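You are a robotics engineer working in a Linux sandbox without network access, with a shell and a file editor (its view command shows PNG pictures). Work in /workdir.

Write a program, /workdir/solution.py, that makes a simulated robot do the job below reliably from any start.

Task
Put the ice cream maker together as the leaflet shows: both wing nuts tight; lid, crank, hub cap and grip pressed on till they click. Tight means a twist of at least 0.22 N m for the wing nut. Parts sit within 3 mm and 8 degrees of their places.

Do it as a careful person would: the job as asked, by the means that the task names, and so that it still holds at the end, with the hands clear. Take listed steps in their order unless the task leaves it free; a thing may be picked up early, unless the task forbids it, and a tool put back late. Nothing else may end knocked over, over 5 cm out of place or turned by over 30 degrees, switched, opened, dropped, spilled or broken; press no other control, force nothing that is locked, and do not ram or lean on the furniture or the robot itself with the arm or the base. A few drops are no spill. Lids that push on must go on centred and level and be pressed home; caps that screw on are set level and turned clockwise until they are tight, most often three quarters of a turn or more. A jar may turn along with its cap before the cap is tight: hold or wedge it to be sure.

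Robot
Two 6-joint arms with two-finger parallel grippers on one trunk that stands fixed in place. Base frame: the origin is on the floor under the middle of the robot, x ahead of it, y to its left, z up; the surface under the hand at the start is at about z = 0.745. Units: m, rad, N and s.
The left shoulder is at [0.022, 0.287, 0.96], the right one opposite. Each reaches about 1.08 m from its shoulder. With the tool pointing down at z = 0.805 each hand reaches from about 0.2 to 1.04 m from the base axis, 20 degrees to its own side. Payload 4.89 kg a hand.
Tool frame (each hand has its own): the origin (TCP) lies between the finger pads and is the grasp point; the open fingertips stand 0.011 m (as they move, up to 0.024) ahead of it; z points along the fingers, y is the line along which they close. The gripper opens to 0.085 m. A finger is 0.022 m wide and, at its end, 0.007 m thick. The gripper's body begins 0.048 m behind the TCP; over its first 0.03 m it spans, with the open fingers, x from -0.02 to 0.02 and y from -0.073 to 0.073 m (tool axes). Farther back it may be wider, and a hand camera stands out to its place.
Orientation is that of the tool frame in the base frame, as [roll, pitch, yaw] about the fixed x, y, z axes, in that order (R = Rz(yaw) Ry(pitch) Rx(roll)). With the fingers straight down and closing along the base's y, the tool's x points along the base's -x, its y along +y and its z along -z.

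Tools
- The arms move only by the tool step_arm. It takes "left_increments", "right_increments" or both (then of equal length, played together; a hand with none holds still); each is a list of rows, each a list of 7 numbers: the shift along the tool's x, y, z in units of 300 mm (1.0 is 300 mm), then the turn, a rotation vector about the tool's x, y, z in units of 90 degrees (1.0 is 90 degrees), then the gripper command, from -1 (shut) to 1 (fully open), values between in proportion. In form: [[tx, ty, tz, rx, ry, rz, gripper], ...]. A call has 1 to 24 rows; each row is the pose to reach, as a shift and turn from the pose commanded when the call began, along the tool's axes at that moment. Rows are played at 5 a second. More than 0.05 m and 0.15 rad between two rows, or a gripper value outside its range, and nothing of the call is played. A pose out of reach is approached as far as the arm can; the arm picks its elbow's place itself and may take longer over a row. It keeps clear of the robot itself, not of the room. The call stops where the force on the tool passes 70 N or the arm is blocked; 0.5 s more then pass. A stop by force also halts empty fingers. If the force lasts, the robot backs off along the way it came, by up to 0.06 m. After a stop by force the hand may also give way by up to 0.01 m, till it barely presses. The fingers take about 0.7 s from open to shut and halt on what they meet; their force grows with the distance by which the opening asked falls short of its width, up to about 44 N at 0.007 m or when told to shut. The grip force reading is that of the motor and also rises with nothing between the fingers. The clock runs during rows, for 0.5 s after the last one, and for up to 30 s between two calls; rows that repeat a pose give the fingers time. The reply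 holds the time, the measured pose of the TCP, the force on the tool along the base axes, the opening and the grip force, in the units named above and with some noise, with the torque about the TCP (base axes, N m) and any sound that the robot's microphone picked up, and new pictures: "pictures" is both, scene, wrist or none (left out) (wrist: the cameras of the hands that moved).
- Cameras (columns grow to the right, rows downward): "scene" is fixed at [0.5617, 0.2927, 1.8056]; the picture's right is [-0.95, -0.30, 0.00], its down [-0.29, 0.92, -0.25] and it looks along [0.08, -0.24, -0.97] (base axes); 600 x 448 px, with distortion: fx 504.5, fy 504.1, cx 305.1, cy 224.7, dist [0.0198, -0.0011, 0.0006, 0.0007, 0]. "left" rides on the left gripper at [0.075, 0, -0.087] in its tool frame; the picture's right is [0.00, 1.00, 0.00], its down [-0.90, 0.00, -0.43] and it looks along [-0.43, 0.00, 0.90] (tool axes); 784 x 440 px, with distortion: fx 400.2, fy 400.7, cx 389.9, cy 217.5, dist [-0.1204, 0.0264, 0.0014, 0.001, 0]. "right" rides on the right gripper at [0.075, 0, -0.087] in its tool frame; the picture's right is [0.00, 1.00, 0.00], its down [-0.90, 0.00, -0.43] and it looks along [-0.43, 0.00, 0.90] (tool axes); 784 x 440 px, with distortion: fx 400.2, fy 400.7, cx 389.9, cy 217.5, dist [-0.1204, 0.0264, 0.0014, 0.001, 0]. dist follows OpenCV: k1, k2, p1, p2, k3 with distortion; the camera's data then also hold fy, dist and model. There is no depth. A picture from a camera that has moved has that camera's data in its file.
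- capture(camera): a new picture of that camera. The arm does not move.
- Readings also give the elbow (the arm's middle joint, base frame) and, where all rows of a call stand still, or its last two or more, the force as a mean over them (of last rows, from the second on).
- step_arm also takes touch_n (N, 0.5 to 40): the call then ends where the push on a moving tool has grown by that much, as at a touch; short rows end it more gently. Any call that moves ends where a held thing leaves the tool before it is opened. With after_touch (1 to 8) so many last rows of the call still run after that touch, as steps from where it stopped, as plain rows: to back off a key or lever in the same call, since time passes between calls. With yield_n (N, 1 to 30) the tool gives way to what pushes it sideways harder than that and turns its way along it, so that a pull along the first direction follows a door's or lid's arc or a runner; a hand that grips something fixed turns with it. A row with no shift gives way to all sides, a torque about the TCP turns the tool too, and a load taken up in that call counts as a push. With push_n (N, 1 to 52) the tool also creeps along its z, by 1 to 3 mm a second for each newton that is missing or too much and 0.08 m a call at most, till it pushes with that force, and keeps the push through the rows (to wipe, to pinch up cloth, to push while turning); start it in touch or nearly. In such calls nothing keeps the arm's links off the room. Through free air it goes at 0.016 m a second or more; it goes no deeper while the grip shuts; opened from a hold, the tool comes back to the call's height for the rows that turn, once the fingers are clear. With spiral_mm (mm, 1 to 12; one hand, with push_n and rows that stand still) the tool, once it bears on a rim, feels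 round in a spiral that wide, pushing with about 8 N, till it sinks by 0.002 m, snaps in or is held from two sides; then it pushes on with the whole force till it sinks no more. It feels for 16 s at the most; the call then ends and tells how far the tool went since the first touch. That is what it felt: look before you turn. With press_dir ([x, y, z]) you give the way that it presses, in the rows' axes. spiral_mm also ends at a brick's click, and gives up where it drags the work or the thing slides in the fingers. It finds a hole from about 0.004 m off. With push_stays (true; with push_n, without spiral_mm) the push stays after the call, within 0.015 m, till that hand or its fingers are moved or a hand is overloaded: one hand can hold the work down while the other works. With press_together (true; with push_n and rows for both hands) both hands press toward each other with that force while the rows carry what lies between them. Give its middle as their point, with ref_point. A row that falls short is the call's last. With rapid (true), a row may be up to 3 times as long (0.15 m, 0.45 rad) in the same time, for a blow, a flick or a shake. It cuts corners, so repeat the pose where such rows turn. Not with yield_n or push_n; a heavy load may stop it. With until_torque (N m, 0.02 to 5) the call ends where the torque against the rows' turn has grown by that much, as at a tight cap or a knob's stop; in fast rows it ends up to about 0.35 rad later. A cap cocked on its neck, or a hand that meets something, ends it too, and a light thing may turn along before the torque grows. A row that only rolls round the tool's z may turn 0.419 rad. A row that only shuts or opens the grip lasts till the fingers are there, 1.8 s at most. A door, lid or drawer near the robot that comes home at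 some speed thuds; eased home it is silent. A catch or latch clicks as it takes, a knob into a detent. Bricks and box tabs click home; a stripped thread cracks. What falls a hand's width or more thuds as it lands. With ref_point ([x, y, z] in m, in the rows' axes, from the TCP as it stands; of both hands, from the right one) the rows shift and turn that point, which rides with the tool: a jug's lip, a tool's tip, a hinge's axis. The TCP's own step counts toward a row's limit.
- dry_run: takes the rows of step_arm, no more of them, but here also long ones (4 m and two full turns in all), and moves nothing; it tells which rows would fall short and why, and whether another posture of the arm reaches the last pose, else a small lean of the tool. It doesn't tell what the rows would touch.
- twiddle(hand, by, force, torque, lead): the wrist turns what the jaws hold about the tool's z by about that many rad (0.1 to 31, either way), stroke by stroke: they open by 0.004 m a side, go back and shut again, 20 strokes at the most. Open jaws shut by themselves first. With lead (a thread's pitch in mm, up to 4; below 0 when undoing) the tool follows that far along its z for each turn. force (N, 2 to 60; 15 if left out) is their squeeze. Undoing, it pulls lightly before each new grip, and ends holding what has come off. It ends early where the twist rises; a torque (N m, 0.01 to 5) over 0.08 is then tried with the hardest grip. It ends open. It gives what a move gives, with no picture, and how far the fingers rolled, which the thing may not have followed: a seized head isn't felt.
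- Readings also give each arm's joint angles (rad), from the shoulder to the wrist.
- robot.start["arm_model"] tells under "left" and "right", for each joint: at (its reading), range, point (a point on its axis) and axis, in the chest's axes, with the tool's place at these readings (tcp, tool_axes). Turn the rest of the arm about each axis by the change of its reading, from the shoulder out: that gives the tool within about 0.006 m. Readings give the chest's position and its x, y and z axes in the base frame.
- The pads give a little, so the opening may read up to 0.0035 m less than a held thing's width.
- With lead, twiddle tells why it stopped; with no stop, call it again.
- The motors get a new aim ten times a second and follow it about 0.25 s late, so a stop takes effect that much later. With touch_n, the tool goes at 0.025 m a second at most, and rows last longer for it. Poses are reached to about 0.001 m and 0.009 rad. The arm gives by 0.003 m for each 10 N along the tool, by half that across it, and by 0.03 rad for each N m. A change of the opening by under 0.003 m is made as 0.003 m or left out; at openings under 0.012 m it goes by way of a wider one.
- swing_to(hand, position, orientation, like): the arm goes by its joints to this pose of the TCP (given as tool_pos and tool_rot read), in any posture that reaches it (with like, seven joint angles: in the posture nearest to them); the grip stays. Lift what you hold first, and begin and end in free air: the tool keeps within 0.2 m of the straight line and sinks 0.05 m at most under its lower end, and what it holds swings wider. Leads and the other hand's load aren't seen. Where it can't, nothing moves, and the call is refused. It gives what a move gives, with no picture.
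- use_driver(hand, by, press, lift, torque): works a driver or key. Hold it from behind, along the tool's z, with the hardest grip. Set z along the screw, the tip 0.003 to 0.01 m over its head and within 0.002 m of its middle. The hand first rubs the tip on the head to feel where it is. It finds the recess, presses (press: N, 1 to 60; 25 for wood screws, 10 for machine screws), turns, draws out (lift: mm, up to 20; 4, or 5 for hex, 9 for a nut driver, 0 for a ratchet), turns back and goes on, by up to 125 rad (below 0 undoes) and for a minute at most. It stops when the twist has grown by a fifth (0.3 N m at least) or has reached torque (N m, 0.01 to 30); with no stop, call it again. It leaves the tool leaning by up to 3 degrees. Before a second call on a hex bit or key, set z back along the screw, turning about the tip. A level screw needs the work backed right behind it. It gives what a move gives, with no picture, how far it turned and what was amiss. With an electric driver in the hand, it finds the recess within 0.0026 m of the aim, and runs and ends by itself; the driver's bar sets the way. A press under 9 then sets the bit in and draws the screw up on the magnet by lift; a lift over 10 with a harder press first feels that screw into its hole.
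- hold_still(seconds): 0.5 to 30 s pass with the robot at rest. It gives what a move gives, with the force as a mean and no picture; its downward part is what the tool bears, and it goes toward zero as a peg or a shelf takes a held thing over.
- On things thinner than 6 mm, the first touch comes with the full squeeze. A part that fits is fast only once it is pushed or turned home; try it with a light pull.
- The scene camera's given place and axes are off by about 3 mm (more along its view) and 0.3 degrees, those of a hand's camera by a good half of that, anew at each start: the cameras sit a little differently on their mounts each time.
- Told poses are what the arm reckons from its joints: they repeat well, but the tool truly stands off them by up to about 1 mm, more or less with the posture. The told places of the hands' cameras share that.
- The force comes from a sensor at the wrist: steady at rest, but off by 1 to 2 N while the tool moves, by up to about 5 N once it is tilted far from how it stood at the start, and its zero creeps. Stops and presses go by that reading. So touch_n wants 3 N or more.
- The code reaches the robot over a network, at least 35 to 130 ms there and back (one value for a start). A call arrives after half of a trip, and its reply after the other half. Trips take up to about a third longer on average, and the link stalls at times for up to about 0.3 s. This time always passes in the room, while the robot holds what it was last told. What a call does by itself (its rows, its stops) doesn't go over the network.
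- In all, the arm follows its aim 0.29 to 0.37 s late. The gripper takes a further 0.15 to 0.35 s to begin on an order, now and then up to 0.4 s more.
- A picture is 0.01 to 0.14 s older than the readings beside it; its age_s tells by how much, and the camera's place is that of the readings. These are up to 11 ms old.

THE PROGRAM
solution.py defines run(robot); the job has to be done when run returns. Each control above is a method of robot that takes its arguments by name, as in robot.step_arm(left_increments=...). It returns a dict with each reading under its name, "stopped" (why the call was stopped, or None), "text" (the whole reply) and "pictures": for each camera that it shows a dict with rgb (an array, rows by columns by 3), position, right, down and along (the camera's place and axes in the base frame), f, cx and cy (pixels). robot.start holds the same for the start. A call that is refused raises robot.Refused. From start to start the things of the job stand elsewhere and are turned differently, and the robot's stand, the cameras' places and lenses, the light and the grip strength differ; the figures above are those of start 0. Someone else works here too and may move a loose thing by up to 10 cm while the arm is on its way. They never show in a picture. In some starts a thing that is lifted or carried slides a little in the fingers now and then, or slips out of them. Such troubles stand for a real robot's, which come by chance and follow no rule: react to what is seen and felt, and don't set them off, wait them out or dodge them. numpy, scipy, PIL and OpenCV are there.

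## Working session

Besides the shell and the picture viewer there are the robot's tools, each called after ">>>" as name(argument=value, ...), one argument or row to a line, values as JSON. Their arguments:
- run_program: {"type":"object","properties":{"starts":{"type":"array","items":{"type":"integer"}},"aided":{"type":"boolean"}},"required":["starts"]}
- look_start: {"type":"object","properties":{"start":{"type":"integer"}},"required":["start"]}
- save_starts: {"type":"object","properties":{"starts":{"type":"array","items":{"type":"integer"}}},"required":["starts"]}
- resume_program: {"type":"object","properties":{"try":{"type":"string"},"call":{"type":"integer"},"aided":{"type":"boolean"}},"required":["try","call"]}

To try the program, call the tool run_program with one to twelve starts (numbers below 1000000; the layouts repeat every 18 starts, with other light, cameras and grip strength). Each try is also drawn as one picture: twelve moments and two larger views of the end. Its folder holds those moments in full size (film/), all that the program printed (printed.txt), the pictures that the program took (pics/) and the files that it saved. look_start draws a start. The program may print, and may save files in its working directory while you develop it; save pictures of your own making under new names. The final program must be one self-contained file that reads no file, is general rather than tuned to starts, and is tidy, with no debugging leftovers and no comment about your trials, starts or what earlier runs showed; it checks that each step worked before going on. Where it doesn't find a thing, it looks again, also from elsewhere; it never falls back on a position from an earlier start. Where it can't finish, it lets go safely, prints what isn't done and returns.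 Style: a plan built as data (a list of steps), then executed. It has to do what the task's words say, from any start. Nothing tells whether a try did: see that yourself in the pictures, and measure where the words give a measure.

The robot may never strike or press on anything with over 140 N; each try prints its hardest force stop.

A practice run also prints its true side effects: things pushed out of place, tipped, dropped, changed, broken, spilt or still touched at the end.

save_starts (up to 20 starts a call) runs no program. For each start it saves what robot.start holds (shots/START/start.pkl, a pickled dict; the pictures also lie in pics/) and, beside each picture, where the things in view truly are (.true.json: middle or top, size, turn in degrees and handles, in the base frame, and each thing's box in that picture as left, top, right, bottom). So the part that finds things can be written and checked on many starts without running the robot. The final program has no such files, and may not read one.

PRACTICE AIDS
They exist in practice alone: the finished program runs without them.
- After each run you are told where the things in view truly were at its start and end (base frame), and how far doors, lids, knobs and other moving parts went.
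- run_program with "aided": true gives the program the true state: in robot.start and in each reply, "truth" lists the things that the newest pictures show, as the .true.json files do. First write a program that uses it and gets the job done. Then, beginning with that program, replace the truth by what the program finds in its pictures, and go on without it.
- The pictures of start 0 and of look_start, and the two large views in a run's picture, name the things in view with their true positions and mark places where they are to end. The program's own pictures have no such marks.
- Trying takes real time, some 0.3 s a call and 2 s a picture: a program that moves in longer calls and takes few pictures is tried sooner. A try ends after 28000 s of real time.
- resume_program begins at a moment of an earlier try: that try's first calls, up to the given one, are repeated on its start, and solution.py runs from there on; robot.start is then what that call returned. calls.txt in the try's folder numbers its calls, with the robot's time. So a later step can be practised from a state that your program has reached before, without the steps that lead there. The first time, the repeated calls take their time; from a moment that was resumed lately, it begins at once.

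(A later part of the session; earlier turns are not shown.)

```bash
cd /workdir && sed -n 1,330p src/g_job.py
```

```text
# ---------------------------------------------------------------- the job

SURVEY = ((0.5, 0.1), (0.66, 0.1), (0.82, 0.14), (0.82, 0.42), (0.66, 0.42), (0.5, 0.42))
LEANS = (0, 15, -15, 30, -30)
PROBES = np.vstack([circle(1.5, count=4), circle(3.2, count=7)]) * MM  # where to feel for a hole that was missed
WIGGLE = np.array([turn(Z, 50 * k)[:3, 0] * min(k, 48 - 2 * k) for k in range(1, 25)]) * 0.135 * MM  # a little spiral
PITCH = 1.25 * MM
TIGHT, TIGHT_ENOUGH = 0.34, 0.27  # N m: the twist to aim at, and the least to accept; 0.22 is asked for
LAST_ROLL = 150  # degrees of the wrist at which a stroke on a nut ends
ATTEMPTS = 14


def things():
    """All that stands on the table, in groups that look alike, in the order in which they are sought."""
    nut = (Pinch((0, 0, 6.5), 17.8, 3.5, ALONG_Y), Pinch((0, 0, 13), 43, 4, ALONG_X))
    bridge = tuple(Pinch((x, 0, 12), 34, 10, ALONG_Y, LEANS) for x in (0, 35, -35, 70, -70))
    crank = (Pinch((0, 0, 12), 26, 8, ALONG_Y, LEANS), Pinch((PIN_X, 0, 37), 7, 4, ALONG_X))
    return [
        [Thing("leaflet", LEAFLET, ("steel",), 2)],
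        [Thing("tub", TUB, ("walnut", "red"), 2)],
        [Thing("right board", RAIL_BOARD, ("board",), 2)],
        [Thing("left board", PEG_BOARD, ("board",), 2)],
        [Thing("bridge", BRIDGE, ("red",), 2, bridge),
         Thing("crank", CRANK, ("red",), 1, crank)],
        [Thing("dasher", DASHER, ("steel",), 2, (Pinch((0, 0, 152), 10, 12, leans=LEANS), Pinch((0, 0, 115), 10, 8))),
         Thing("lid", LID, ("steel",), 0, (Pinch((0, 0, 18), 28, 5, leans=LEANS[:3]),)),
         Thing("can", CAN, ("steel",), 0, (Pinch((0, 0, 92), 76, 12, leans=LEANS),))],
        [Thing("bushing", BUSHING, ("brass",), 0, (Pinch((0, 0, 16.5), 30, 3.5), Pinch((0, 0, 5), 18, 4))),
         Thing("hub cap", CAP, ("brass",), 0, (Pinch((0, 0, 6.5), 22, 3.5),), 0.5)],
        [Thing("grip", GRIP, ("walnut",), 0, (Pinch((0, 0, 36), 26.4, 11, leans=LEANS),), 0.5)],
        [Thing("first wing nut", NUT, ("steel",), 2, nut, 0.36)],
        [Thing("second wing nut", NUT, ("steel",), 2, nut, 0.36)],
    ]


@dataclass(eq=False)
class Step:
    """One part and where it goes; lengths in mm."""
    part: str
    host: str  # the thing that it goes into or onto
    guide: Shape  # the piece of the host to aim at
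    seat: tuple  # x and z of its place in the tub's frame
    entry: float  # how far above that place it can first meet anything
    ledges: dict  # the things that it can catch on, each with the height above its place at which it would
    finish: str = "lay"  # "lay", "click" or "screw"
    top: tuple = ()  # for a push fit: the height of the face to press on, and how far apart the fingertips are then
    pushes: tuple = (6, 14, 25, 40)  # the forces in N to try while the part is still in the fingers


class Job:
    def __init__(self, robot):
        self.latest, self.groups = dict(robot.start), things()
        self.room = Room([thing for group in self.groups for thing in group])
        self.named = {thing.name: thing for thing in self.room.things}
        self.tub = self.named["tub"]
        self.hands = [Hand(robot, side, self.room, self.latest) for side in ("left", "right")]
        scene = robot.start["pictures"]["scene"]
        self.overview = View(scene, camera_pose(scene))
        balance([self.overview])
        self.sweeps = 0
        self.misses = 0  # how often in a row the fingers have failed to get hold of a part
        self.presses = 0  # how often a part was pressed again since it was last put in
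        self.fast = {}  # the steps whose parts have clicked or are tight, with words that tell so

    @property
    def assembly(self):
        return [thing for thing in self.room.things if thing is self.tub or thing.fitted is not None]

    def use(self, hand):
        """Get the other hand out of this one's way."""
        for other in self.hands:
            if other is not hand:
                other.park()
        return hand

    def hands_for(self, thing):
        return sorted(self.hands, key=lambda hand: norm((thing.middle - hand.base)[:2]))

    # ---- finding things

    def sweep(self, hand):
        """Pictures of one side of the table; each sweep takes them from other places."""
        yaw, (dx, dz) = (0, 35, -35)[self.sweeps % 3], ((0, 0), (0.04, -0.03), (-0.04, -0.02))[self.sweeps % 3]
        self.use(hand)
        views = []
        for x, y in SURVEY:
            tool = shift(x + dx, 0.02 + y * hand.sign, 1.08 + dz) @ turn(Z, yaw * hand.sign) @ DOWN
            hand.travel(hand.raised(tool, 0))
            views.append(hand.look())
        if not self.sweeps:
            hand.calibrate(views)
        return views

    def find_tub(self, views):
        """Measure the tub where it stood; if it isn't there, seek it all over the table."""
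        before = self.tub.pose
        fit = before is not None and self.fit_tub(views)
        if not fit or fit.share < 0.4:
            for thing in self.assembly:
                thing.pose = None
            shape = TUB if self.named["bridge"].fitted is None else SPANNED_TUB
            fit = self.room.search(replace(self.tub, shape=shape), views)[1]
        if not fit and before is None:
            raise Trouble("the tub can't be found")
        self.move_tub(fit.pose if fit else before)
        if self.named["can"].fitted is None:
            self.move_tub(label_side(self.tub.pose, views, self.room.bodies([self.tub])))
        else:
            self.move_tub(min((self.tub.pose @ half for half in HALF_TURNS), key=lambda at: gap(at, before)[1]))

    def find_boards(self, views):
        """Find the two boards; each has its pegs on the same side of it."""
        boards = [self.named["right board"], self.named["left board"]]
        self.room.survey([[board] for board in boards], views)
        found = [board.pose for board in boards]
        if all(at is not None for at in found):
            found.sort(key=lambda at: at[1, 3])
        for board, at in zip(boards, found):
            if at is not None:
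                board.pose = shift(*at[:2, 3], TABLE) @ turn(Z, heading(at[:3, 0]) % 180 - 180)

    def survey(self):
        """Look the whole table over, and find the tub and all loose parts afresh."""
        views = [view for hand in self.hands for view in self.sweep(hand)]
        self.sweeps += 1
        self.room.find_table(views)
        for thing in self.room.things:
            if thing.loose and thing.fitted is None:
                thing.pose = None
        self.room.survey([[self.named["leaflet"]]], [*views, self.overview])
        self.find_tub(views)
        self.find_boards(views)
        self.room.survey([group for group in self.groups if group[0].loose], views, tries=min(3 * self.sweeps, 9))

    def locate(self, thing):
        """Measure from close by how a loose part lies; look farther afield if it isn't there."""
        earlier, surveys = [], 0
        for _ in range(8):
            if thing.pose is None and surveys < 3:
                self.survey()
                surveys += 1
            if thing.pose is None:
                continue
            marks = carry(thing.pose, thing.shape.outposts(20))
            marks[:, 2] = np.maximum(marks[:, 2], BOARD + 0.005)
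            views, distance = [], 0.16 + thing.shape.radius
            for hand in self.hands_for(thing):
                with contextlib.suppress(Trouble):
                    views = views or self.use(hand).look_round(marks, distance, 3, skip=[thing], avoid=earlier)
            fit = views and self.room.search(thing, views, near=thing.middle)[1]
            fit = fit and self.room.polish(thing, fit.pose, views)
            if fit and fit.share > thing.plain and min(fit.shares) > 0.6 * thing.plain:
                thing.pose = fit.pose
                return
            fit = views and not earlier and self.room.search(thing, views)[1]
            thing.pose, earlier = (fit.pose, views) if fit else (None, [])
        raise Lost(f"the {thing.name} can't be found")

    # ---- measuring the ice cream maker

    def move_tub(self, at):
        """Reckon the tub to stand here, with all that sits in it."""
        self.tub.pose = level(at)
        self.tub.pose[2, 3] = np.clip(at[2, 3], TABLE - 1.5 * MM, TABLE + 1.5 * MM)
        for thing in self.assembly:
            if thing is not self.tub:
                thing.pose = self.tub.pose @ thing.fitted

    def mount(self, thing, at):
        thing.pose, thing.fitted = at, inv(self.tub.pose) @ at

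    def seat(self, step, host=None):
        """The pose in which a step's part is to end, centred on its host or on another thing."""
        at = carry(self.named[host or step.host].pose, np.array([[step.seat[0] * MM, 0, 0]]))[0]
        return pose(self.tub.pose[:3, :3], (*at[:2], self.tub.pose[2, 3] + step.seat[1] * MM))

    def fit_tub(self, views, offset=(0, 0)):
        start = shift(*offset, 0) @ self.tub.pose
        return refine(TUB, start, views, self.room.bodies([self.tub]), (4, 4, 1, 0.003, 0.003, 2), start)

    def turn_tub(self, views):
        """See by its ears whether the tub has turned; the rest of it is round."""
        shape = STUDS if self.named["bridge"].fitted is None else SPANNED_STUDS
        fits = [refine(shape, self.tub.pose @ turn(Z, by), views, self.room.bodies(), (1, 1, 0.003, 0.003, 0.003, 2))
                for by in (0, 4, -4, 8, -8, 13, -13)]
        best = max(fits, key=lambda fit: fit.share + 0.1 * (fit is fits[0]))
        if best.share > 0.35 and gap(best.pose, self.tub.pose)[1] > 1:
            self.move_tub(pose(best.pose[:3, :3], self.tub.pose[:3, 3]))

    def inspect(self, hand, step, count=3, avoid=()):
        """Look at a step's place from several sides, and measure the tub and the piece to aim at."""
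        host = self.named[step.host]
        for _ in range(3):
            guide = carry(host.pose, step.guide.hull)
            radius = max(norm((guide - guide.mean(0))[:, :2]).max(), 0.02)
            marks = np.c_[guide.mean(0)[:2] + circle(radius, count=12), np.full(12, guide[:, 2].max() + 0.004)]
            views = self.use(hand).look_round(marks, 0.15 + radius, count, avoid=avoid,
                                              skip=self.assembly + [self.named[step.part]])
            fit = self.fit_tub(views)
            if fit.share < 0.42:
                nearby = [self.fit_tub(views, offset) for offset in circle(0.008, count=6)]
                fit = max(fit, *nearby, key=lambda each: each.share)
            if fit.share > 0.3:
                self.move_tub(fit.pose)
                self.turn_tub(views)
                self.sight(step, views)
                return views
            self.survey()
        raise Trouble("the tub can't be measured")

    def sight(self, step, views):
        """Measure the piece to aim at."""
        host = self.named[step.host]
        give = (1.5, 1.5, 0.003, 0.003, 0.003, 0.7 if step.guide is STUDS else 0.003)
        fit = refine(step.guide, host.pose, views, self.room.bodies(), give, blurs=(3, 2, 1.3, 1, 0.8))
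        if fit.share > 0.3 and max(fit.seen) > 0.2:
            if host is self.tub:
                self.move_tub(fit.pose)
            else:
                self.mount(host, level(fit.pose))

    def at_place(self, step, at, within=0.02):
        """Whether a pose of a step's part is about over its place."""
        return at is not None and norm((at - self.seat(step))[:2, 3]) < within

    def engaged(self, step, at):
        """Whether a step's part in this pose is past all that it could catch on."""
        past = min(step.ledges.values()) - (1 if step.finish == "screw" else 3.5)
        return self.at_place(step, at, 0.005) and (at - self.seat(step))[2, 3] < past * MM

    def seated(self, step, at):
        off, alike = inv(self.seat(step)) @ at, self.named[step.part].alike
        period = 360 / alike if alike and step.finish != "screw" else 1
        askew = abs((heading(off[:3, 0]) + period / 2) % period - period / 2)
        return norm(off[:3, 3]) < 2.7 * MM and max(tilt(off), askew) < 6

    def examine(self, step, views):
        """The best fit of a part that is in or on its place."""
        thing, seat = self.named[step.part], self.seat(step)
        spin = heading(thing.pose[:3, 0]) - heading(seat[:3, 0])
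        spins = range(0, 180, 20) if step.finish == "screw" and step not in self.fast else [0]
        starts = [shift(0, 0, up * MM) @ seat @ turn(Z, spin + more)
                  for up in (0, 5, *step.ledges.values()) for more in spins]
        fits = [refine(thing.shape, start, views, self.room.bodies([thing]), (2, 2, 2, 2, 2, 5))
                for start in [*starts, thing.pose]]
        return max(fits, key=lambda fit: fit.share + 0.05 * (fit is fits[0]))

    def check(self, hand, step):
        """See how a part sits that was left at its place; if it isn't plain to see, go by how it was felt to sit."""
        thing, views = self.named[step.part], []
        for count in (2, 3):
            views = self.inspect(hand, step, count, views)
            fit = self.examine(step, views)
            seen = fit.share > 0.8 * thing.plain
            if seen and self.seated(step, fit.pose):
                break
        if seen:
            self.mount(thing, fit.pose)
        elif not self.engaged(step, thing.pose):
            thing.pose = thing.fitted = None

    def gauge(self, hand, hold, view):
        """See in a picture whether the part has slid down or swung in the fingers, and reckon with it if so."""
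        thing, tool = hand.load, view.eye @ inv(hand.lens.eye)
        bare = copy.copy(view)
        bare.riders = view.riders[:-1]
        believed, down = tool @ hand.held_at, unit(tool[2, 1] * tool[:3, 1] - Z)
        pinched = carry(believed, np.array([hold.pinch.at]) * MM)[0]
        pivot = pose(np.c_[np.cross(tool[:3, 1], down), tool[:3, 1], down], pinched)
        lever = carry(inv(pivot) @ believed, thing.shape.middle[None])[0, 0]
        swings = (0, -8, -16, -28) if abs(lever) > 0.015 else (0,)
        starts = [pivot @ shift(0, 0, slid * MM) @ turn(Y, swung * np.sign(lever)) @ inv(pivot) @ believed
                  for slid in np.arange(0, min(thing.shape.radius / MM / 2, 34), 4) for swung in swings]
        give = 0.05, 0.05, 3, 0.02, 5 if thing.shape.radius > 0.04 else 0.02, 0.02
        fits = [refine(thing.shape, start, [bare], self.room.bodies(), give, pivot) for start in starts]
        best = max(fits, key=lambda fit: fit.share + 0.08 * (fit is fits[0]))
        moved = inv(pivot) @ best.pose @ inv(believed) @ pivot
        if best.share > max(thing.plain, 0.42) and best.seen[0] > 0.3 and (moved[2, 3] > 2.2 * MM or tilt(moved) > 3):
            hand.held_at = inv(tool) @ best.pose

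    # ---- picking up and putting down

    def take(self, hand, thing, hold):
        """Close the fingers on a part."""
        tool = thing.pose @ inv(hold.at)
        self.use(hand).grip(hold.opening)
        hand.travel(tool @ shift(0, 0, -0.05))
        fit = refine(thing.shape, thing.pose, [hand.look()], self.room.bodies([thing]), (1, 1, 0.3, 0.5, 0.5, 1),
                     blurs=(2, 1.3, 0.8))
        if fit.seen[0] > 0.3 and fit.share < 0.55 * thing.plain and thing.fitted is None:
            thing.pose = None
            raise Trouble(f"the {thing.name} has moved")
        self.misses += 1
        for back, speed in ((0.008, 0.025), (0, 0.015)):
            stopped = hand.slide(tool @ shift(0, 0, -back), speed, touch_n=5)
            if stopped and gap(hand.tool, tool)[0] > 0.0025:
                raise Trouble(f"the fingers met something on their way to the {thing.name}")
        if hold.grazes:
            growth = fingertip(hold.pinch.width * MM) - fingertip(hold.opening)
            if not stopped:
                hand.slide(shift(0, 0, -3 * MM) @ hand.tool @ shift(0, 0, growth), 0.004, touch_n=3)
            hand.slide(hand.tool @ shift(0, 0, -growth))
        missed = (inv(hand.tool) @ tool)[:3, 3] * (1, 0, 1)
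        hand.tare()
        hand.grip(0)
        if hand.width < 0.003 and thing.fitted is not None:
            thing.pose = thing.fitted = None
        if abs(hand.width - hold.pinch.width * MM) > 0.003:
            hand.grip(hold.opening)
            raise Trouble(f"the fingers didn't close on the {thing.name} as they should")
        hand.load, hand.held_at, hand.held_width = thing, shift(missed) @ hold.at, hand.width
        hand.taken_from, thing.pose, thing.fitted, self.misses = thing.pose, None, None, 0

    def lift(self, hand):
        hand.slide(shift(0, 0, 0.035) @ hand.tool, 0.05)

    def land(self, hand, tool):
        """Go down to about this pose, till the hand touches something."""
        for height, speed, newtons in ((0.007, 0.025, 4), (-0.005, 0.008, 3), (-0.04, 0.012, 3)):
            if hand.slide(shift(0, 0, height) @ tool, speed, touch_n=newtons):
                break

    def set_down(self, hand, goal, hold=None):
        """Put the held part down in this pose."""
        hand.travel(shift(0, 0, 0.025) @ goal @ inv(hand.held_at))
        if hold:
            self.gauge(hand, hold, hand.look())
        self.land(hand, goal @ inv(hand.held_at))
```

```bash
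cd /workdir && cat src/d_search.py
```

```text
# ---------------------------------------------------------------- finding things

TABLE, BOARD = 0.745, 0.755
EDGE_POINTS, FACE_POINTS, RING_POINTS = 56, 20, 16
SIGHTS = np.array([[np.sqrt(1 - z * z) * np.cos(2.4 * k), np.sqrt(1 - z * z) * np.sin(2.4 * k), z]
                   for k, z in enumerate(np.linspace(-0.995, 0.995, 160))])


@dataclass(eq=False)
class Thing:
    name: str
    shape: Shape
    colours: tuple
    alike: int  # at how many turns about its z it looks the same; 0 if it is round
    pinches: tuple = ()  # where the fingers can take it; the first is the one to fit it by
    plain: float = 0.42  # the share of its edges that must show before a fit is believed
    pose: np.ndarray = None  # None while its place isn't known
    fitted: np.ndarray = None  # its pose in the tub's frame, once it sits in the ice cream maker

    @property
    def loose(self):
        return bool(self.pinches)

    @property
    def middle(self):
        return carry(self.pose, self.shape.middle[None])[0]

    def attitudes(self):
        """Turns that sample all the ways in which it can lie."""
        step = 18 if self.loose else 6
        spins = np.arange(0, -360 / self.alike, -step) if self.alike else [0]
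        angles = [(yaw, lean, spin) for lean in range(0, 181 if self.loose else 1, step) for spin in spins
                  for yaw in np.linspace(0, 360, 1 + int(360 / step * np.sin(np.radians(lean))), endpoint=False)]
        return Rotation.from_euler("ZYZ", angles, degrees=True).as_matrix()


@functools.lru_cache(maxsize=None)
def sketch(shape, sight):
    """A shape from one of the SIGHTS, as points about its middle with a run and a weight each.

    They lie on its edges, then on its faces, then in a ring just outside it.
    """
    toward = SIGHTS[sight]
    points, across, _, lengths = outline(shape, shape.middle + (0.3 + shape.radius) * toward, 3 * EDGE_POINTS)
    edges = np.c_[points, np.cross(across, toward), lengths * len(points) / EDGE_POINTS]
    plane = swing(Z, toward)[:3, :2]
    flat = shape.skin @ plane
    cells = np.int32((flat - flat.min(0)) / shape.radius * 12) @ (1, 100)
    order = np.lexsort((-shape.skin @ toward, cells))
    front = np.random.default_rng(0).permutation(order[np.r_[True, np.diff(cells[order]) > 0]])
    faces = np.c_[shape.skin[front], np.zeros((len(front), 3)), np.full(len(front), len(front) * shape.radius / 120)]
    corners = shape.skin[ConvexHull(flat).vertices]
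    runs = np.roll(corners, -1, 0) - corners
    summed = np.r_[0, np.cumsum(norm(runs @ plane))]
    marks = np.interp((np.arange(RING_POINTS) + 0.5) * summed[-1] / RING_POINTS, summed, np.arange(len(summed)))
    sides = marks.astype(int)
    ring = (corners[sides] + (marks - sides)[:, None] * runs[sides]
            + (0.08 * shape.radius + 3 * MM) * unit(np.cross(runs[sides], toward)))
    out = np.vstack([edges[np.linspace(0, len(edges) - 1, EDGE_POINTS).astype(int)],
                     faces[np.arange(FACE_POINTS) % len(faces)] / (1, 1, 1, 1, 1, 1, FACE_POINTS),
                     np.c_[ring, np.zeros((RING_POINTS, 3)), np.full(RING_POINTS, summed[-1] / RING_POINTS)]])
    out[:, :3] -= shape.middle
    return np.float32(out)


def level_grid(low, high, cell, height):
    x, y = np.meshgrid(np.arange(low[0], high[0], cell), np.arange(low[1], high[1], cell))
    return np.stack([x, y, np.full_like(x, height)], -1)


class Patch:
    """What a view shows round a point, laid on a level grid: the edges of a thing's colour, by direction."""

    WAYS = 12

    def __init__(self, view, thing, centre, tint, free):
        self.view, self.shape, self.eye = view, thing.shape, np.float32(view.eye[:3, 3])
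        self.cell = np.clip(self.shape.radius / 30, 0.7 * MM, 2 * MM + self.shape.radius / 150)
        half = 1.7 * self.shape.radius + 0.012
        self.corner = np.float32(centre - (half, half, 0))
        grid = level_grid(centre - half, centre + half, self.cell, centre[2])
        spacing = self.cell * view.focal[0] / norm(centre - self.eye)
        soft = cv2.GaussianBlur(view.rgb, (0, 0), max(0.3, 0.45 * spacing))
        rgb, tint, free = view.flatten(grid, soft, tint, free)
        self.in_sight = free[len(free) // 3:-len(free) // 3, len(free) // 3:-len(free) // 3].mean()
        gx, gy = slopes_of(rgb)
        xx, yy, xy = np.sum(gx * gx, 2), np.sum(gy * gy, 2), np.sum(gx * gy, 2)
        slope, way = np.sqrt(xx + yy), np.arctan2(2 * xy, xx - yy) / 2
        cells = np.float32(np.indices(slope.shape)[::-1].transpose(1, 2, 0))
        step = np.stack([np.cos(way), np.sin(way)], -1)
        ridge = np.all([slope >= cv2.remap(slope, cells + k * step, None, cv2.INTER_LINEAR) for k in (-1, 1)], 0)
        self.tint, self.free = cv2.blur(tint, (3, 3)), free > 0.9
        self.edges = ridge * clearness(slope, 0) * (0.25 + 0.75 * cv2.dilate(self.tint, np.ones((5, 5)))) * self.free
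        off = (way[None] * self.WAYS / np.pi - np.arange(self.WAYS)[:, None, None]) % self.WAYS
        self.off = np.minimum(off, self.WAYS - off)

    def spread(self, blur):
        """Set how far (m) from an edge a point still counts."""
        cells = max(blur / self.cell, 0.8)
        out = np.float32(self.edges * np.exp(-0.5 * (self.off / (0.7 + cells / 6)) ** 2))
        for axis in (1, 2):
            out = functools.reduce(np.maximum, (np.roll(out, k, axis) * np.float32(np.exp(-0.5 * (k / cells) ** 2))
                                                for k in range(-int(2 * cells + 1), int(2 * cells + 2))))
        self.gain = np.float32(self.free * np.vstack([out - 0.22, [self.tint - 0.3, np.minimum(0.4 - self.tint, 0)]]))
        self.gain[:, [0, -1]] = self.gain[:, :, [0, -1]] = 0

    def score(self, turns, middles, offsets=((0, 0),)):
        """How well the shape's edges are borne out, for each pose and each level offset."""
        turns, middles = np.float32(turns), np.float32(middles)
        sights, index = np.unique(np.argmax(((self.eye - middles)[:, None] @ turns)[:, 0] @ SIGHTS.T, 1),
                                  return_inverse=True)
        drawn = np.array([sketch(self.shape, sight) for sight in sights])[index]
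        rays = drawn[..., :3] @ turns.transpose(0, 2, 1) + (middles - self.eye)[:, None]
        runs = drawn[..., 3:6] @ turns.transpose(0, 2, 1)
        slant = rays[..., :2] / np.minimum(rays[..., 2:], -1e-3)
        runs = runs[..., :2] - slant * runs[..., 2:]
        ways = np.int32(np.round(np.arctan2(runs[..., 0], -runs[..., 1]) * self.WAYS / np.pi)) % self.WAYS
        ways[:, EDGE_POINTS:] = self.WAYS + np.repeat([0, 1], [FACE_POINTS, RING_POINTS])
        cells = np.int32((slant * (self.corner[2] - self.eye[2]) + (self.eye - self.corner)[:2]) / self.cell + 0.5)
        rows, columns = self.free.shape
        return np.stack([np.einsum("ij,ij->i", drawn[..., 6], self.gain[
            ways, np.clip(cells[..., 1] + dy, 0, rows - 1), np.clip(cells[..., 0] + dx, 0, columns - 1)])
            for dx, dy in np.int32(np.round(np.divide(offsets, self.cell)))], 1)


def distinct(thing, turns, middles, scores, count, apart):
    """The best poses that differ from each other by a share of the thing's size."""
    chosen, scores = [], scores.copy()
    while len(chosen) < count and np.isfinite(scores.max()):
        k = np.argmax(scores)
        chosen.append(k)
        same = norm(middles - middles[k]) / thing.shape.radius + norm(turns[:, :, 2] - turns[k, :, 2]) < apart
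        if thing.alike:
            same &= np.abs(turns[:, :, 0] @ turns[k, :, 0]) > np.cos(apart)
        scores[same] = -np.inf
    return chosen


def guesses(thing, patches, centre, floors, room, count=6):
    """The poses near a point that fit the patches best, each with its score."""
    shape, chance = thing.shape, np.random.default_rng(0)
    size = min(shape.radius, 0.1)

    def sunk(turns, middles):
        """What a pose loses for reaching into the table or other things."""
        points = (shape.outposts(24) - shape.middle) @ turns.transpose(0, 2, 1) + middles[:, None]
        depth = -room.distance(points, [thing], far=0).min(1)
        return thing.loose * len(patches) * 0.3 * size * np.maximum(0, depth / MM - 2 - 20 * size)

    turns = thing.attitudes()
    heights = -((shape.hull - shape.middle) @ turns[:, 2].T).min(0)
    middles = np.vstack([np.c_[np.tile(centre[:2], (len(turns), 1)), floor + heights] for floor in floors])
    turns = np.tile(turns, (len(floors), 1, 1))
    offsets = np.mgrid[-3:4, -3:4].reshape(2, -1).T * (0.15 * shape.radius + MM)
    for patch in patches:
        patch.spread(0.13 * size + MM)
    scores = sum(patch.score(turns, middles, offsets) for patch in patches)
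    middles[:, :2] += offsets[scores.argmax(1)]
    scores = scores.max(1) - 0.5 * sunk(turns, middles)
    upright = np.argmax(scores - 9 * (turns[:, 2, 2] < 0.99))
    chosen = [upright, *distinct(thing, turns, middles, scores, 23, 0.4)]
    turns, middles = turns[chosen], middles[chosen]
    for scale in (1, 0.6, 0.36, 0.2):
        for patch in patches:
            patch.spread(0.1 * size * scale + 0.5 * MM)
        for _ in range(2):
            jolts = chance.normal(size=(len(turns), 40, 6)) * scale * (1, 1, 1, 1, 1, 0.6)
            jolts[:, 0] = jolts[0, :, :2] = 0
            jolts[..., [0, 1, 5]] *= thing.loose
            spins = Rotation.from_rotvec(0.12 * size / shape.radius * jolts[..., :3].reshape(-1, 3)).as_matrix()
            turns = spins @ np.repeat(turns, 40, 0)
            middles = (middles[:, None] + 0.07 * size * jolts[..., 3:]).reshape(-1, 3)
            scores = sum(patch.score(turns, middles)[:, 0] for patch in patches) - sunk(turns, middles)
            best = np.arange(0, len(scores), 40) + scores.reshape(-1, 40).argmax(1)
            turns, middles, scores = turns[best], middles[best], scores[best]
    return [(scores[k] / len(patches), pose(turns[k], middles[k]) @ shift(-shape.middle))
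            for k in {0, *distinct(thing, turns, middles, scores, count, 0.3)} if scores[k] > 0]


class Room:
    """What is known of the table and the things on it."""

    def __init__(self, things):
        self.things = things
        self.top = None  # points round the rim of the table top

    def bodies(self, skip=()):
        return [(thing.shape, thing.pose) for thing in self.things if thing.pose is not None and thing not in skip]

    def distance(self, points, skip=(), far=0.05):
        return np.minimum(points[..., 2] - TABLE, distance_to(self.bodies(skip), points, far))

    def find_table(self, views):
        grid = level_grid((0.2, -1.1), (1.6, 1.1), 0.005, TABLE)
        wood, seen = np.sum([view.flatten(grid, view.colour(["table"]) * view.uncovered([]), view.uncovered([]))
                             for view in views], 0)
        wood = cv2.morphologyEx(np.uint8(cv2.blur(wood / (seen + 0.1), (3, 3)) > 0.5), cv2.MORPH_OPEN, np.ones((3, 3)))
        wood = cv2.morphologyEx(wood, cv2.MORPH_CLOSE, np.ones((13, 13)))
        _, labels, stats, _ = cv2.connectedComponentsWithStats(wood)
        points = grid[labels == 1 + np.argmax(stats[1:, cv2.CC_STAT_AREA])]
        corners = points[ConvexHull(points[:, :2]).vertices]
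        rim = np.vstack([np.linspace(a, b, 8) for a, b in zip(corners, np.roll(corners, 1, 0))])
        self.top = rim - 6 * MM * unit(rim - rim.mean(0))

    def spots(self, thing, views, tints, frees, count):
        """Points over the table where most of the thing's colour is seen."""
        shape = thing.shape
        cell = max(shape.radius / 10, 3 * MM)
        votes, grids = [], []
        tops = np.arange(0.015, shape.high[2] + 0.02, 0.05) if thing.loose else [min(shape.high[2] * 0.7, 0.1)]
        for height in tops:
            grid = level_grid(self.top.min(0), self.top.max(0), cell, TABLE + height)
            total, weight = 0, 0.3
            for view, tint, free in zip(views, tints, frees):
                laid = np.dstack(view.flatten(grid, cv2.blur(tint * free, (3, 3)), free))
                inner, outer = (cv2.GaussianBlur(laid, (0, 0), k * shape.radius / cell) for k in (0.45, 1.2))
                stands_out = inner[..., 0] / (inner[..., 1] + 0.05) - outer[..., 0] / (outer[..., 1] + 0.05)
                total, weight = total + inner[..., 1] * np.sqrt(np.maximum(stands_out, 0)), weight + inner[..., 1]
            votes.append(total / weight)
            grids.append(grid)
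        votes, points, out = np.ravel(votes), np.reshape(grids, (-1, 3)), []
        while len(out) < count and votes.max() > 0.08:
            out.append(points[np.argmax(votes)])
            votes[norm((points - out[-1])[:, :2]) < shape.radius] = 0
        return out

    def fits_in(self, thing, at):
        """Whether a thing could lie so: on the table, and not inside another."""
        points = carry(at, thing.shape.skin[::len(thing.shape.skin) // 200 + 1])
        middle = tuple(np.float32(points.mean(0)[:2]))
        sunk = self.distance(points, [thing]) < -3 * MM - 0.03 * thing.shape.radius
        return cv2.pointPolygonTest(np.float32(self.top[:, :2]), middle, False) > 0 and sunk.mean() < 0.08

    def search(self, thing, views, near=None, tries=3):
        """The best fit of a thing in these views, near a point or anywhere on the table, and its score."""
        others = self.bodies([thing] + [other for other in self.things if thing.loose and "board" in other.colours])
        tints = [view.colour(thing.colours) * view.cover([self.top]) for view in views]
        frees = [view.uncovered(others) for view in views]
        floors = (TABLE, BOARD) if thing.loose else (TABLE,)
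        found = []
        for spot in [near] if near is not None else self.spots(thing, views, tints, frees, tries):
            centre = np.r_[spot[:2], TABLE + 0.005 + thing.shape.middle[2] * 0.8]
            patches = [Patch(view, thing, centre, tint, free) for view, tint, free in zip(views, tints, frees)]
            patches.sort(key=lambda patch: -patch.in_sight / norm(patch.eye - centre))
            patches = [patch for patch in patches[:4] if patch.in_sight > 0.2]
            if patches:
                found += [(score, at, [patch.view for patch in patches])
                          for score, at in guesses(thing, patches, centre, floors, self) if self.fits_in(thing, at)]
        found.sort(key=lambda guess: -guess[0])
        give = (5, 5, 5, 10, 10, 10) if thing.loose else (8, 8, 1, 0.1, 0.1, 5)
        fits = [(score, refine(thing.shape, at, seen_in, self.bodies([thing]), give, blurs=(2.5, 1.5, 1, 0.8)))
                for score, at, seen_in in found[:7] if score > 0.6 * found[0][0]]
        return max([(score * fit.share ** 2, fit) for score, fit in fits], key=lambda pair: pair[0], default=(0, None))

    def polish(self, thing, at, views):
        """The closest fit near a pose; one that stands level is preferred where it fits as well."""
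        shape, bodies, chance = thing.shape, self.bodies([thing]), np.random.default_rng(0)
        best = refine(shape, at, views, bodies, (4, 4, 4, 6, 6, 6), blurs=(3, 2, 1.3, 0.8))
        for jolt in chance.normal(size=(5, 6)):
            middle = carry(best.pose, shape.middle[None])[0]
            start = shift(1.2 * MM * jolt[:3]) @ about(middle, turn(jolt[3:], 3)) @ best.pose
            fit = refine(shape, start, views, bodies, (4, 4, 4, 6, 6, 6), blurs=(2.5, 1.5, 1, 0.8))
            best = max(best, fit, key=lambda fit: fit.share)
        if shape is BRIDGE and tilt(best.pose) > 90:
            best.pose = best.pose @ about(shape.middle, turn(X, 180))
        if tilt(best.pose) < 12:
            start = about(carry(best.pose, shape.middle[None])[0], swing(best.pose[:3, 2], Z)) @ best.pose
            flat = refine(shape, start, views, bodies, (4, 4, 3, 0.003, 0.003, 6), blurs=(3, 2, 1.3, 1, 0.8))
            best = flat if flat.share > best.share - 0.04 else best
        over = self.distance(carry(best.pose, shape.skin), [thing]).min()
        if -4 * MM < over < 2 * MM:
            best.pose = shift(0, 0, -over / 2) @ best.pose
        return best

    def inside(self, point):
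        """How far a point is from the table's edge."""
        return cv2.pointPolygonTest(np.float32(self.top[:, :2]), tuple(point[:2]), True)

    def is_flat(self, points, thing):
        """Whether sets of points all lie on one bare surface, but for this thing."""
        return np.abs(self.distance(points + 0.012 * Z, [thing]) - 0.012).max(-1) < 3 * MM

    def free_spots(self, thing, radius):
        """Points on the table or a board with flat, empty room all round."""
        disc = np.c_[np.vstack([circle(radius * k, count=16) for k in (1, 0.66, 0.33)]), np.zeros(48)]
        grid = np.reshape([level_grid((0.5, -0.5), (0.9, 0.55), 0.025, floor) for floor in (TABLE, BOARD)], (-1, 3))
        flat = grid[self.is_flat(grid[:, None] + disc, thing)]
        return flat[[self.inside(point) > thing.shape.radius + 0.07 for point in flat]]

    def survey(self, groups, views, tries=3):
        """Find the things of each group; of those that look alike, the plainest is taken first."""
        for group in groups:
            missing = [thing for thing in group if thing.pose is None and thing.fitted is None]
            while missing:
                results = [self.search(thing, views, tries=tries) for thing in missing]
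                best = np.argmax([score for score, _ in results])
                thing, fit = missing.pop(best), results[best][1]
                if fit:
                    thing.pose = fit.pose


def label_side(at, views, bodies):
    """The tub's pose, turned so that its pale label is on its -y side."""
    around = np.radians([-15, -8, 0, 8, 15])
    normals = np.c_[np.sin(around), -np.cos(around), 0 * around]
    points = np.array([(71.5 + 0.08 * z) * normals + z * Z for z in (45, 55, 65)]) * MM
    blues = [], []
    for (k, half), view in itertools.product(enumerate(HALF_TURNS), views):
        places = carry(at @ half, points)
        facing = np.sum(unit(view.eye[:3, 3] - places) @ (at @ half)[:3, :3] * normals, -1)
        seen = (facing > 0.3) & view.sees(places.reshape(-1, 3), bodies).reshape(facing.shape)
        if seen.sum() > 5:
            blue = view.flatten(places, view.rgb)[0][..., 2]
            blues[k].append(np.median(blue[seen]) / np.median(view.rgb[..., 2]))
    return at @ HALF_TURNS[np.argmax([np.median(side) if side else 0.32 for side in blues])]
```

```bash
cd /workdir && sed -n 330,700p src/g_job.py
```

```text
        self.land(hand, goal @ inv(hand.held_at))
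        hand.let_go()

    def hold_to_fit(self, step, pinches):
        """The hand and the hold with which a step's part can go straight to its place, if there are such."""
        thing = self.named[step.part]
        spins = range(0, 360, 15 if step.finish == "screw" or not thing.alike else 360 // thing.alike)
        goals = np.array([self.seat(step) @ turn(Z, spin) for spin in spins])
        choices = [hold for pinch in pinches for hold in fitting_holds(pinch)]
        for hand in self.hands_for(thing):
            hold = tilt(thing.pose) < 25 and best_hold(hand, thing, choices, goals, 0, (step.entry + 15) * MM)
            if hold:
                return hand, hold
        return None

    def hold_to_stand(self, step, last=False, skewed=False):
        """The hand and the hold with which a step's part is best set on a free spot, from which it can go on."""
        thing = self.named[step.part]
        lying = thing.pose

        def suits(goal):
            thing.pose = goal if not 15 < tilt(goal) < 30 else level(goal)
            fits = self.hold_to_fit(step, thing.pinches[:1]) if tilt(goal) < 30 else self.hold_to_stand(step, True)
            thing.pose = lying
            return fits

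        choices = [hold for pinch in thing.pinches for hold in lifting_holds(pinch, lying, skewed)]
        goals, costs = resting_goals(self.room, thing, lying[2, :3], 2 if last else 6)
        if last:
            better = np.array([tilt(goal) < tilt(lying) - 25 for goal in goals], bool)
            goals, costs = goals[better], costs[better]
        ways = [(hand, best_hold(hand, thing, choices, goals, costs, 0.03, None if last else suits))
                for hand in self.hands]
        return min((way for way in ways if way[1]), key=lambda way: way[1].cost, default=None)

    def stand_up(self, step):
        """Move a part to a free spot, as nearly upright as one hold allows; tells whether there is a way."""
        hand, hold = self.hold_to_stand(step) or self.hold_to_stand(step, skewed=True) or (None, None)
        if hold:
            self.take(hand, self.named[step.part], hold)
            self.lift(hand)
            self.set_down(hand, hold.goal, hold)
        return bool(hold)

    def drag(self, thing):
        """Set the fingertips on a part that they can't get round, and draw it to where they can."""
        self.misses, choices = 0, drags(self.hands, thing)
        for hand in self.hands_for(thing):
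            tool, way = best_drag(hand, thing, *choices) or (None, None)
            if tool is not None:
                self.use(hand).grip(0)
                hand.travel(shift(0, 0, 0.025) @ tool)
                self.land(hand, tool)
                hand.bear_down(5, np.outer(np.clip(np.linspace(-0.4, 1.1, 24), 0, 1), way))
                thing.pose = shift(way) @ thing.pose
                hand.let_go()
                return
        raise Trouble(f"the fingers can't get at the {thing.name}")

    def prepare(self, step, threaded):
        """Find a step's part, and stand it up if need be; gives the hand and the hold to fit it with."""
        thing = self.named[step.part]
        if self.misses == 1 and thing.fitted is None:  # something may have been moved into the fingers' way
            lying = thing.pose
            self.survey()
            thing.pose = lying if thing.pose is None else thing.pose
        for _ in range(6):
            if thing.fitted is None:
                self.locate(thing)
            if not thing.alike:
                thing.pose = thing.pose @ turn(Z, heading(thing.pose[2, :2]))
            awkward = self.misses > 1 and thing.fitted is None
            choice = not awkward and self.hold_to_fit(step, thing.pinches[1:] if threaded else thing.pinches[:1])
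            if choice:
                return choice
            if awkward or not self.stand_up(step):
                self.drag(thing)
        raise Trouble(f"the {thing.name} won't stand")

    # ---- fitting

    def height(self, hand, step):
        """How far the held part is above its place, in mm."""
        return ((hand.tool @ hand.held_at)[2, 3] - self.seat(step)[2, 3]) / MM

    def hover(self, hand, hold, step):
        """Bring the held part over its place; gives its pose in that place."""
        goal = pose(hold.goal[:3, :3], self.seat(step)[:3, 3])
        if hand.load.alike and step.finish != "screw":
            goal = min((self.seat(step) @ half for half in HALF_TURNS), key=lambda at: gap(at, goal)[1])
        hand.travel(shift(0, 0, (step.entry + 14) * MM) @ goal @ inv(hand.held_at))
        view = hand.look()
        self.gauge(hand, hold, view)
        fit = self.fit_tub([view])
        if fit.seen[0] > 0.3 and (fit.share < 0.2 or fit.share > 0.4 and gap(fit.pose, self.tub.pose)[0] > 0.005):
            raise Trouble("the tub has moved")
        hand.settle(shift(0, 0, (step.entry + 7) * MM) @ goal @ inv(hand.held_at))
        return goal

    def lower(self, hand, goal, height, speed=0.008):
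        """Take the held part to a height in mm over a pose; tells whether it touched something on the way."""
        return hand.slide(shift(0, 0, height * MM) @ goal @ inv(hand.held_at), speed, touch_n=4)

    def feel_top(self, hand, goal, step, top):
        """Touch the stud with the nut's rim, to learn just how far the nut stands out of the fingers."""
        aside = shift(5 * MM * hand.tool[:3, 1]) @ goal
        hand.slide(shift(0, 0, (top + 5) * MM) @ aside @ inv(hand.held_at))
        if not self.lower(hand, aside, top - 5, 0.005):
            raise Trouble(f"the {step.part} doesn't meet its stud")
        hand.held_at = inv(hand.tool) @ shift(0, 0, (top - self.height(hand, step)) * MM) @ hand.tool @ hand.held_at
        hand.slide(shift(0, 0, 3 * MM) @ hand.tool)

    def dip(self, hand, goal, step, ledge):
        """Bring the held part's foot over a rim aslant, low edge first, and right it; tells whether it got past."""
        leans = np.array([goal @ turn(X, 12), goal @ turn(X, -12)])
        leaning = leans[np.argmin(strain(hand, shift(0, 0, (ledge + 11) * MM) @ leans @ inv(hand.held_at)))]
        to_low_edge = unit(leaning[:3, 2] * (1, 1, 0)) * MM
        self.lower(hand, shift(-3 * to_low_edge) @ leaning, ledge + 11, 0.025)
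        hand.tare()
        for aside, height in ((-3, 2), (1.5, 1), (1.5, -10)):
            self.lower(hand, shift(aside * to_low_edge) @ leaning, ledge + height)
        if self.height(hand, step) < ledge - 7:
            self.lower(hand, goal, ledge - 15, 0.02)
        return self.height(hand, step) < ledge - 7

    def drop(self, hand, goal, step, ledge):
        """Lower the held part straight from just over a ledge; tells whether it got past."""
        past = ledge - (1.7 if step.finish == "screw" else 3.5)
        if not self.lower(hand, goal, ledge + 3, 0.025):
            hand.settle(shift(0, 0, (ledge + 3) * MM) @ goal @ inv(hand.held_at))
        hand.tare()
        self.lower(hand, goal, past - 2)
        if self.height(hand, step) > past:
            hand.bear_down(5 if step.guide is STUDS else 7)
        if self.height(hand, step) > past:
            hand.bear_down(4, WIGGLE)
        return self.height(hand, step) < past

    def pass_ledge(self, hand, goal, step, ledge):
        """Get the held part past a ledge, feeling round for the hole if need be; gives its pose in its place."""
        aim = goal
        for probe in PROBES:
            if (self.dip if step.guide is CAN else self.drop)(hand, aim, step, ledge):
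                hand.ease()
                return aim if step.guide is CAN else pose(aim[:3, :3], (*(hand.tool @ hand.held_at)[:2, 3], aim[2, 3]))
            aim = shift(*probe, 0) @ goal
            hand.slide(shift(0, 0, max(5, ledge + 5 - self.height(hand, step)) * MM) @ hand.tool)
            self.lower(hand, aim, self.height(hand, step), 0.025)
        raise Trouble(f"the {step.part} won't go into its place")

    def insert(self, hand, goal, step):
        """Lower the held part into its place by touch."""
        for name, ledge in step.ledges.items():
            goal = pose(goal[:3, :3], self.seat(step, name)[:3, 3])
            if step.finish == "screw":
                self.feel_top(hand, goal, step, ledge)
            goal = self.pass_ledge(hand, goal, step, ledge)
        if step.finish != "screw" and self.height(hand, step) > 7:
            self.lower(hand, goal, 6, 0.025)
        if step.finish != "screw":
            self.lower(hand, goal, -15)

    def press(self, hand, forces):
        """Push down harder and harder till a click is heard."""
        before = hand.clicks
        for newtons in forces:
            if hand.clicks <= before:
                hand.bear_down(newtons)

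    def press_top(self, hand, step, at):
        """Set the empty fingertips on top of a part that sits in this pose, and push it home."""
        thing, (height, apart) = self.named[step.part], step.top
        hand.grip(apart * MM)
        thing.pose, top = at, carry(at, np.array([[0, 0, height * MM]]))[0]
        upright, leaning = [reach_for((turned @ hand.tool)[:3, :3], top, apart, 0)
                            for turned in (swing(hand.tool[:3, 2], -Z), np.eye(4))]
        tool = upright if hand.reaches(upright, shift(0, 0, 0.04) @ upright) else leaning
        hand.slide(shift(0, 0, 0.03) @ tool, 0.05)
        self.land(hand, tool)
        self.press(hand, (25, 36, 45, 52))
        if step.finish == "click" and hand.clicks < 1:  # the arm's give makes this about 10 N more than push_n allows
            hand.slide(shift(0, 0, -5 * MM) @ hand.tool, 0.004)
        thing.pose = shift(0, 0, (hand.tool - tool)[2, 3]) @ at
        hand.let_go()

    def lay(self, hand, step):
        """Leave the part in its place; if it sticks short of that, push it in."""
        at, sticks = hand.tool @ hand.held_at, self.height(hand, step) > 1.6
        for newtons in step.pushes:
            if self.height(hand, step) > 1.6:
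                hand.bear_down(newtons, WIGGLE / 2)
        hand.let_go()
        if sticks and step.top:
            self.press_top(hand, step, at)

    def click(self, hand, step):
        """Press the part home: in the fingers if that is easy, else with the fingertips on its top."""
        at = hand.tool @ hand.held_at
        self.press(hand, step.pushes)
        clicks = hand.clicks
        hand.let_go()
        if min(clicks, hand.clicks) < 1:
            self.press_top(hand, step, at)

    def regrip(self, hand, at):
        """Open the fingers, turn them back, and take the nut by the ends of its wings; at is where it stands."""
        nut = hand.unload()
        back = 180 if hand.width > 0.02 else 270 if np.degrees(hand.roll) > 270 - LAST_ROLL else 90
        hand.grip(0.058)
        hand.twist(-back, 23)
        hand.held_at = next(fitting_holds(nut.pinches[1])).at
        hand.settle(pose(level(hand.tool @ hand.held_at)[:3, :3], at) @ inv(hand.held_at))
        hand.tare()
        hand.grip(0)
        if abs(hand.width - nut.pinches[1].width * MM) > 3.5 * MM:
            hand.grip(0.058)
            raise Trouble(f"the fingers didn't close on the {nut.name} as they should")
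        hand.load, hand.held_width, nut.pose = nut, hand.width, None
        hand.ease()

    def tighten(self, hand):
        """Twist the nut on by little steps while it resists; tells whether it is tight."""
        twists = []
        while np.degrees(hand.roll) < LAST_ROLL + 16 and (len(twists) < 8 or twists[-1] > 0.09):
            hand.twist(3, 1.5)
            twists.append(hand.resistance)
            stalled = len(twists) > 5 and twists[-6] > max(0.12, twists[-1] - 0.03)
            if twists[-1] > TIGHT or stalled and twists[-1] > TIGHT_ENOUGH:
                return True
            if stalled:
                raise Trouble("the tub turns along with the nut")
        return False

    def stroke(self, hand, **options):
        """Turn the nut till the wrist is at its end; tells whether it is tight."""
        for _ in range(12):
            left = LAST_ROLL - np.degrees(hand.roll)
            if left < 5:
                break
            resists = hand.resistance > 0.12 or hand.twist(min(left, 95), 8, until_torque=0.1, **options)
            if resists and self.tighten(hand):
                return True
            hand.ease()
        return False

    def screw(self, hand, step):
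        """Start the nut under a light push, then turn it down by half turns."""
        hand.bear_down(3)
        height = self.height(hand, step) * MM
        for count in range(24):
            start, roll = hand.tool[:2, 3], hand.roll
            if self.stroke(hand, **({"push_n": 3} if count < 2 else {})):
                self.fast[step] = f"tight at {hand.resistance:.2f} N m"
                hand.let_go()
                return
            height = max(height - PITCH * (hand.roll - roll) / (2 * np.pi), 0)
            self.regrip(hand, (*(start + hand.tool[:2, 3]) / 2, self.seat(step)[2, 3] + height))
        raise Trouble(f"the {step.part} doesn't get tight")

    # ---- a whole step

    def fit(self, step):
        """Do a step, or what is left of it."""
        thing = self.named[step.part]
        if self.tub.pose is None:
            self.survey()
        if thing.fitted is not None and self.done(self.hands_for(thing)[0], step):
            return
        started = self.engaged(step, thing.pose)
        threaded = started and step.finish == "screw"
        hand, hold = self.prepare(step, threaded)
        if thing.fitted is None:
            self.inspect(hand, step)
        if started and step.top and thing.fitted is not None and self.presses < 2:
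            self.presses, hand.clicks = self.presses + 1, 0
            self.use(hand).travel(shift(0, 0, 0.05) @ thing.pose @ inv(hold.at))
            self.press_top(hand, step, thing.pose)
        else:
            self.take(hand, thing, hold)
            if not threaded:
                self.lift(hand)
                goal, self.presses, hand.clicks = self.hover(hand, hold, step), 0, 0
                self.insert(hand, goal, step)
            getattr(self, step.finish)(hand, step)
        if step.finish == "click":
            if hand.clicks < 1:
                raise Trouble(f"the {step.part} didn't click")
            self.fast[step] = "clicked home"
        self.mount(thing, thing.pose)
        if not self.done(hand, step):
            raise Trouble(f"the {step.part} isn't in its place")

    def done(self, hand, step):
        """Whether a step's part is home: seen in its place, and clicked or tight where it has to be."""
        thing = self.named[step.part]
        self.check(hand, step)
        if thing.pose is None or (thing.pose - self.seat(step))[2, 3] > 4.5 * MM:
            self.fast.pop(step, None)
            return False
        if not (self.seated(step, thing.pose) if step.finish == "lay" else step in self.fast):
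            return False
        self.mount(thing, level(pose(thing.pose[:3, :3], (*thing.pose[:2, 3], self.seat(step)[2, 3]))))
        return True

    def recover(self, step):
        """Put down what is held, and get the hands up and clear."""
        thing = self.named[step.part]
        for hand in self.hands:
            with contextlib.suppress(Trouble):
                if hand.load and not self.engaged(step, hand.tool @ hand.held_at):
                    self.set_down(hand, hand.taken_from)
            with contextlib.suppress(Trouble):
                if hand.load:
                    hand.slide(shift(0, 0, TABLE - hand.tool[2, 3]) @ hand.tool, 0.025, touch_n=4)
            with contextlib.suppress(Trouble):
                if hand.tool[2, 3] < 1.04 or hand.jaw < 1:
                    hand.let_go()
                    hand.play(hand.way(hand.tool, hand.raised(hand.tool, 1.06)))
        if self.at_place(step, thing.pose):
            self.mount(thing, thing.pose)
        elif thing.pose is not None and self.room.distance(carry(thing.pose, thing.shape.hull), [thing]).min() > 0.008:
            thing.pose = None


BRIDGE_STEP = Step("bridge", "tub", STUDS, (0, 140), 52, {"tub": 23})
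PLAN = [
    Step("can", "tub", TUB, (0, 16), 135, {"tub": 13}),
    Step("dasher", "can", CAN, (0, 20), 101, {"can": 101}),
    Step("lid", "dasher", SHAFT, (0, 113), 79, {"dasher": 71, "can": 8}, "click", (24, 16), (12, 22)),
    BRIDGE_STEP,
    Step("bushing", "dasher", SHAFT, (0, 140), 52, {"dasher": 52, "bridge": 12}, "lay", (21, 15), (6, 14)),
    BRIDGE_STEP,  # to see that it's still on its studs before the nuts go on
    Step("first wing nut", "tub", FORE_STUD, (STUD_X, 152), 11, {"tub": 11}, "screw"),
    Step("second wing nut", "tub", HIND_STUD, (-STUD_X, 152), 11, {"tub": 11}, "screw"),
    Step("crank", "dasher", SHAFT, (0, 161), 31, {"dasher": 31}, "click", (21.6, 15), (12, 22)),
    Step("hub cap", "dasher", SHAFT, (0, 182.6), 10, {"dasher": 9.4}, "click", (18, 0), (8,)),
    Step("grip", "crank", PIN, (PIN_X, 182.6), 24.5, {"crank": 24.4}, "click", (50, 0), (12, 22)),
]


def run(robot):
    job, left = Job(robot), list(PLAN)
    attempts = ATTEMPTS
    while left and attempts:
        try:
            job.fit(left[0])
            print(f"{left[0].part}: {job.fast.get(left[0], 'in its place')}")
            left, attempts = left[1:], ATTEMPTS
        except Exception as trouble:  # whatever went wrong, the hands must let go safely
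            print(f"{left[0].part}: {trouble}")
            job.recover(left[0])
            attempts = 0 if isinstance(trouble, Lost) else attempts - 1
    for hand in job.hands:
        with contextlib.suppress(Trouble):
            hand.park()
    undone = ", ".join(dict.fromkeys(step.part for step in left))
    print(f"Not done: {undone}" if left else "The ice cream maker is put together.")
```

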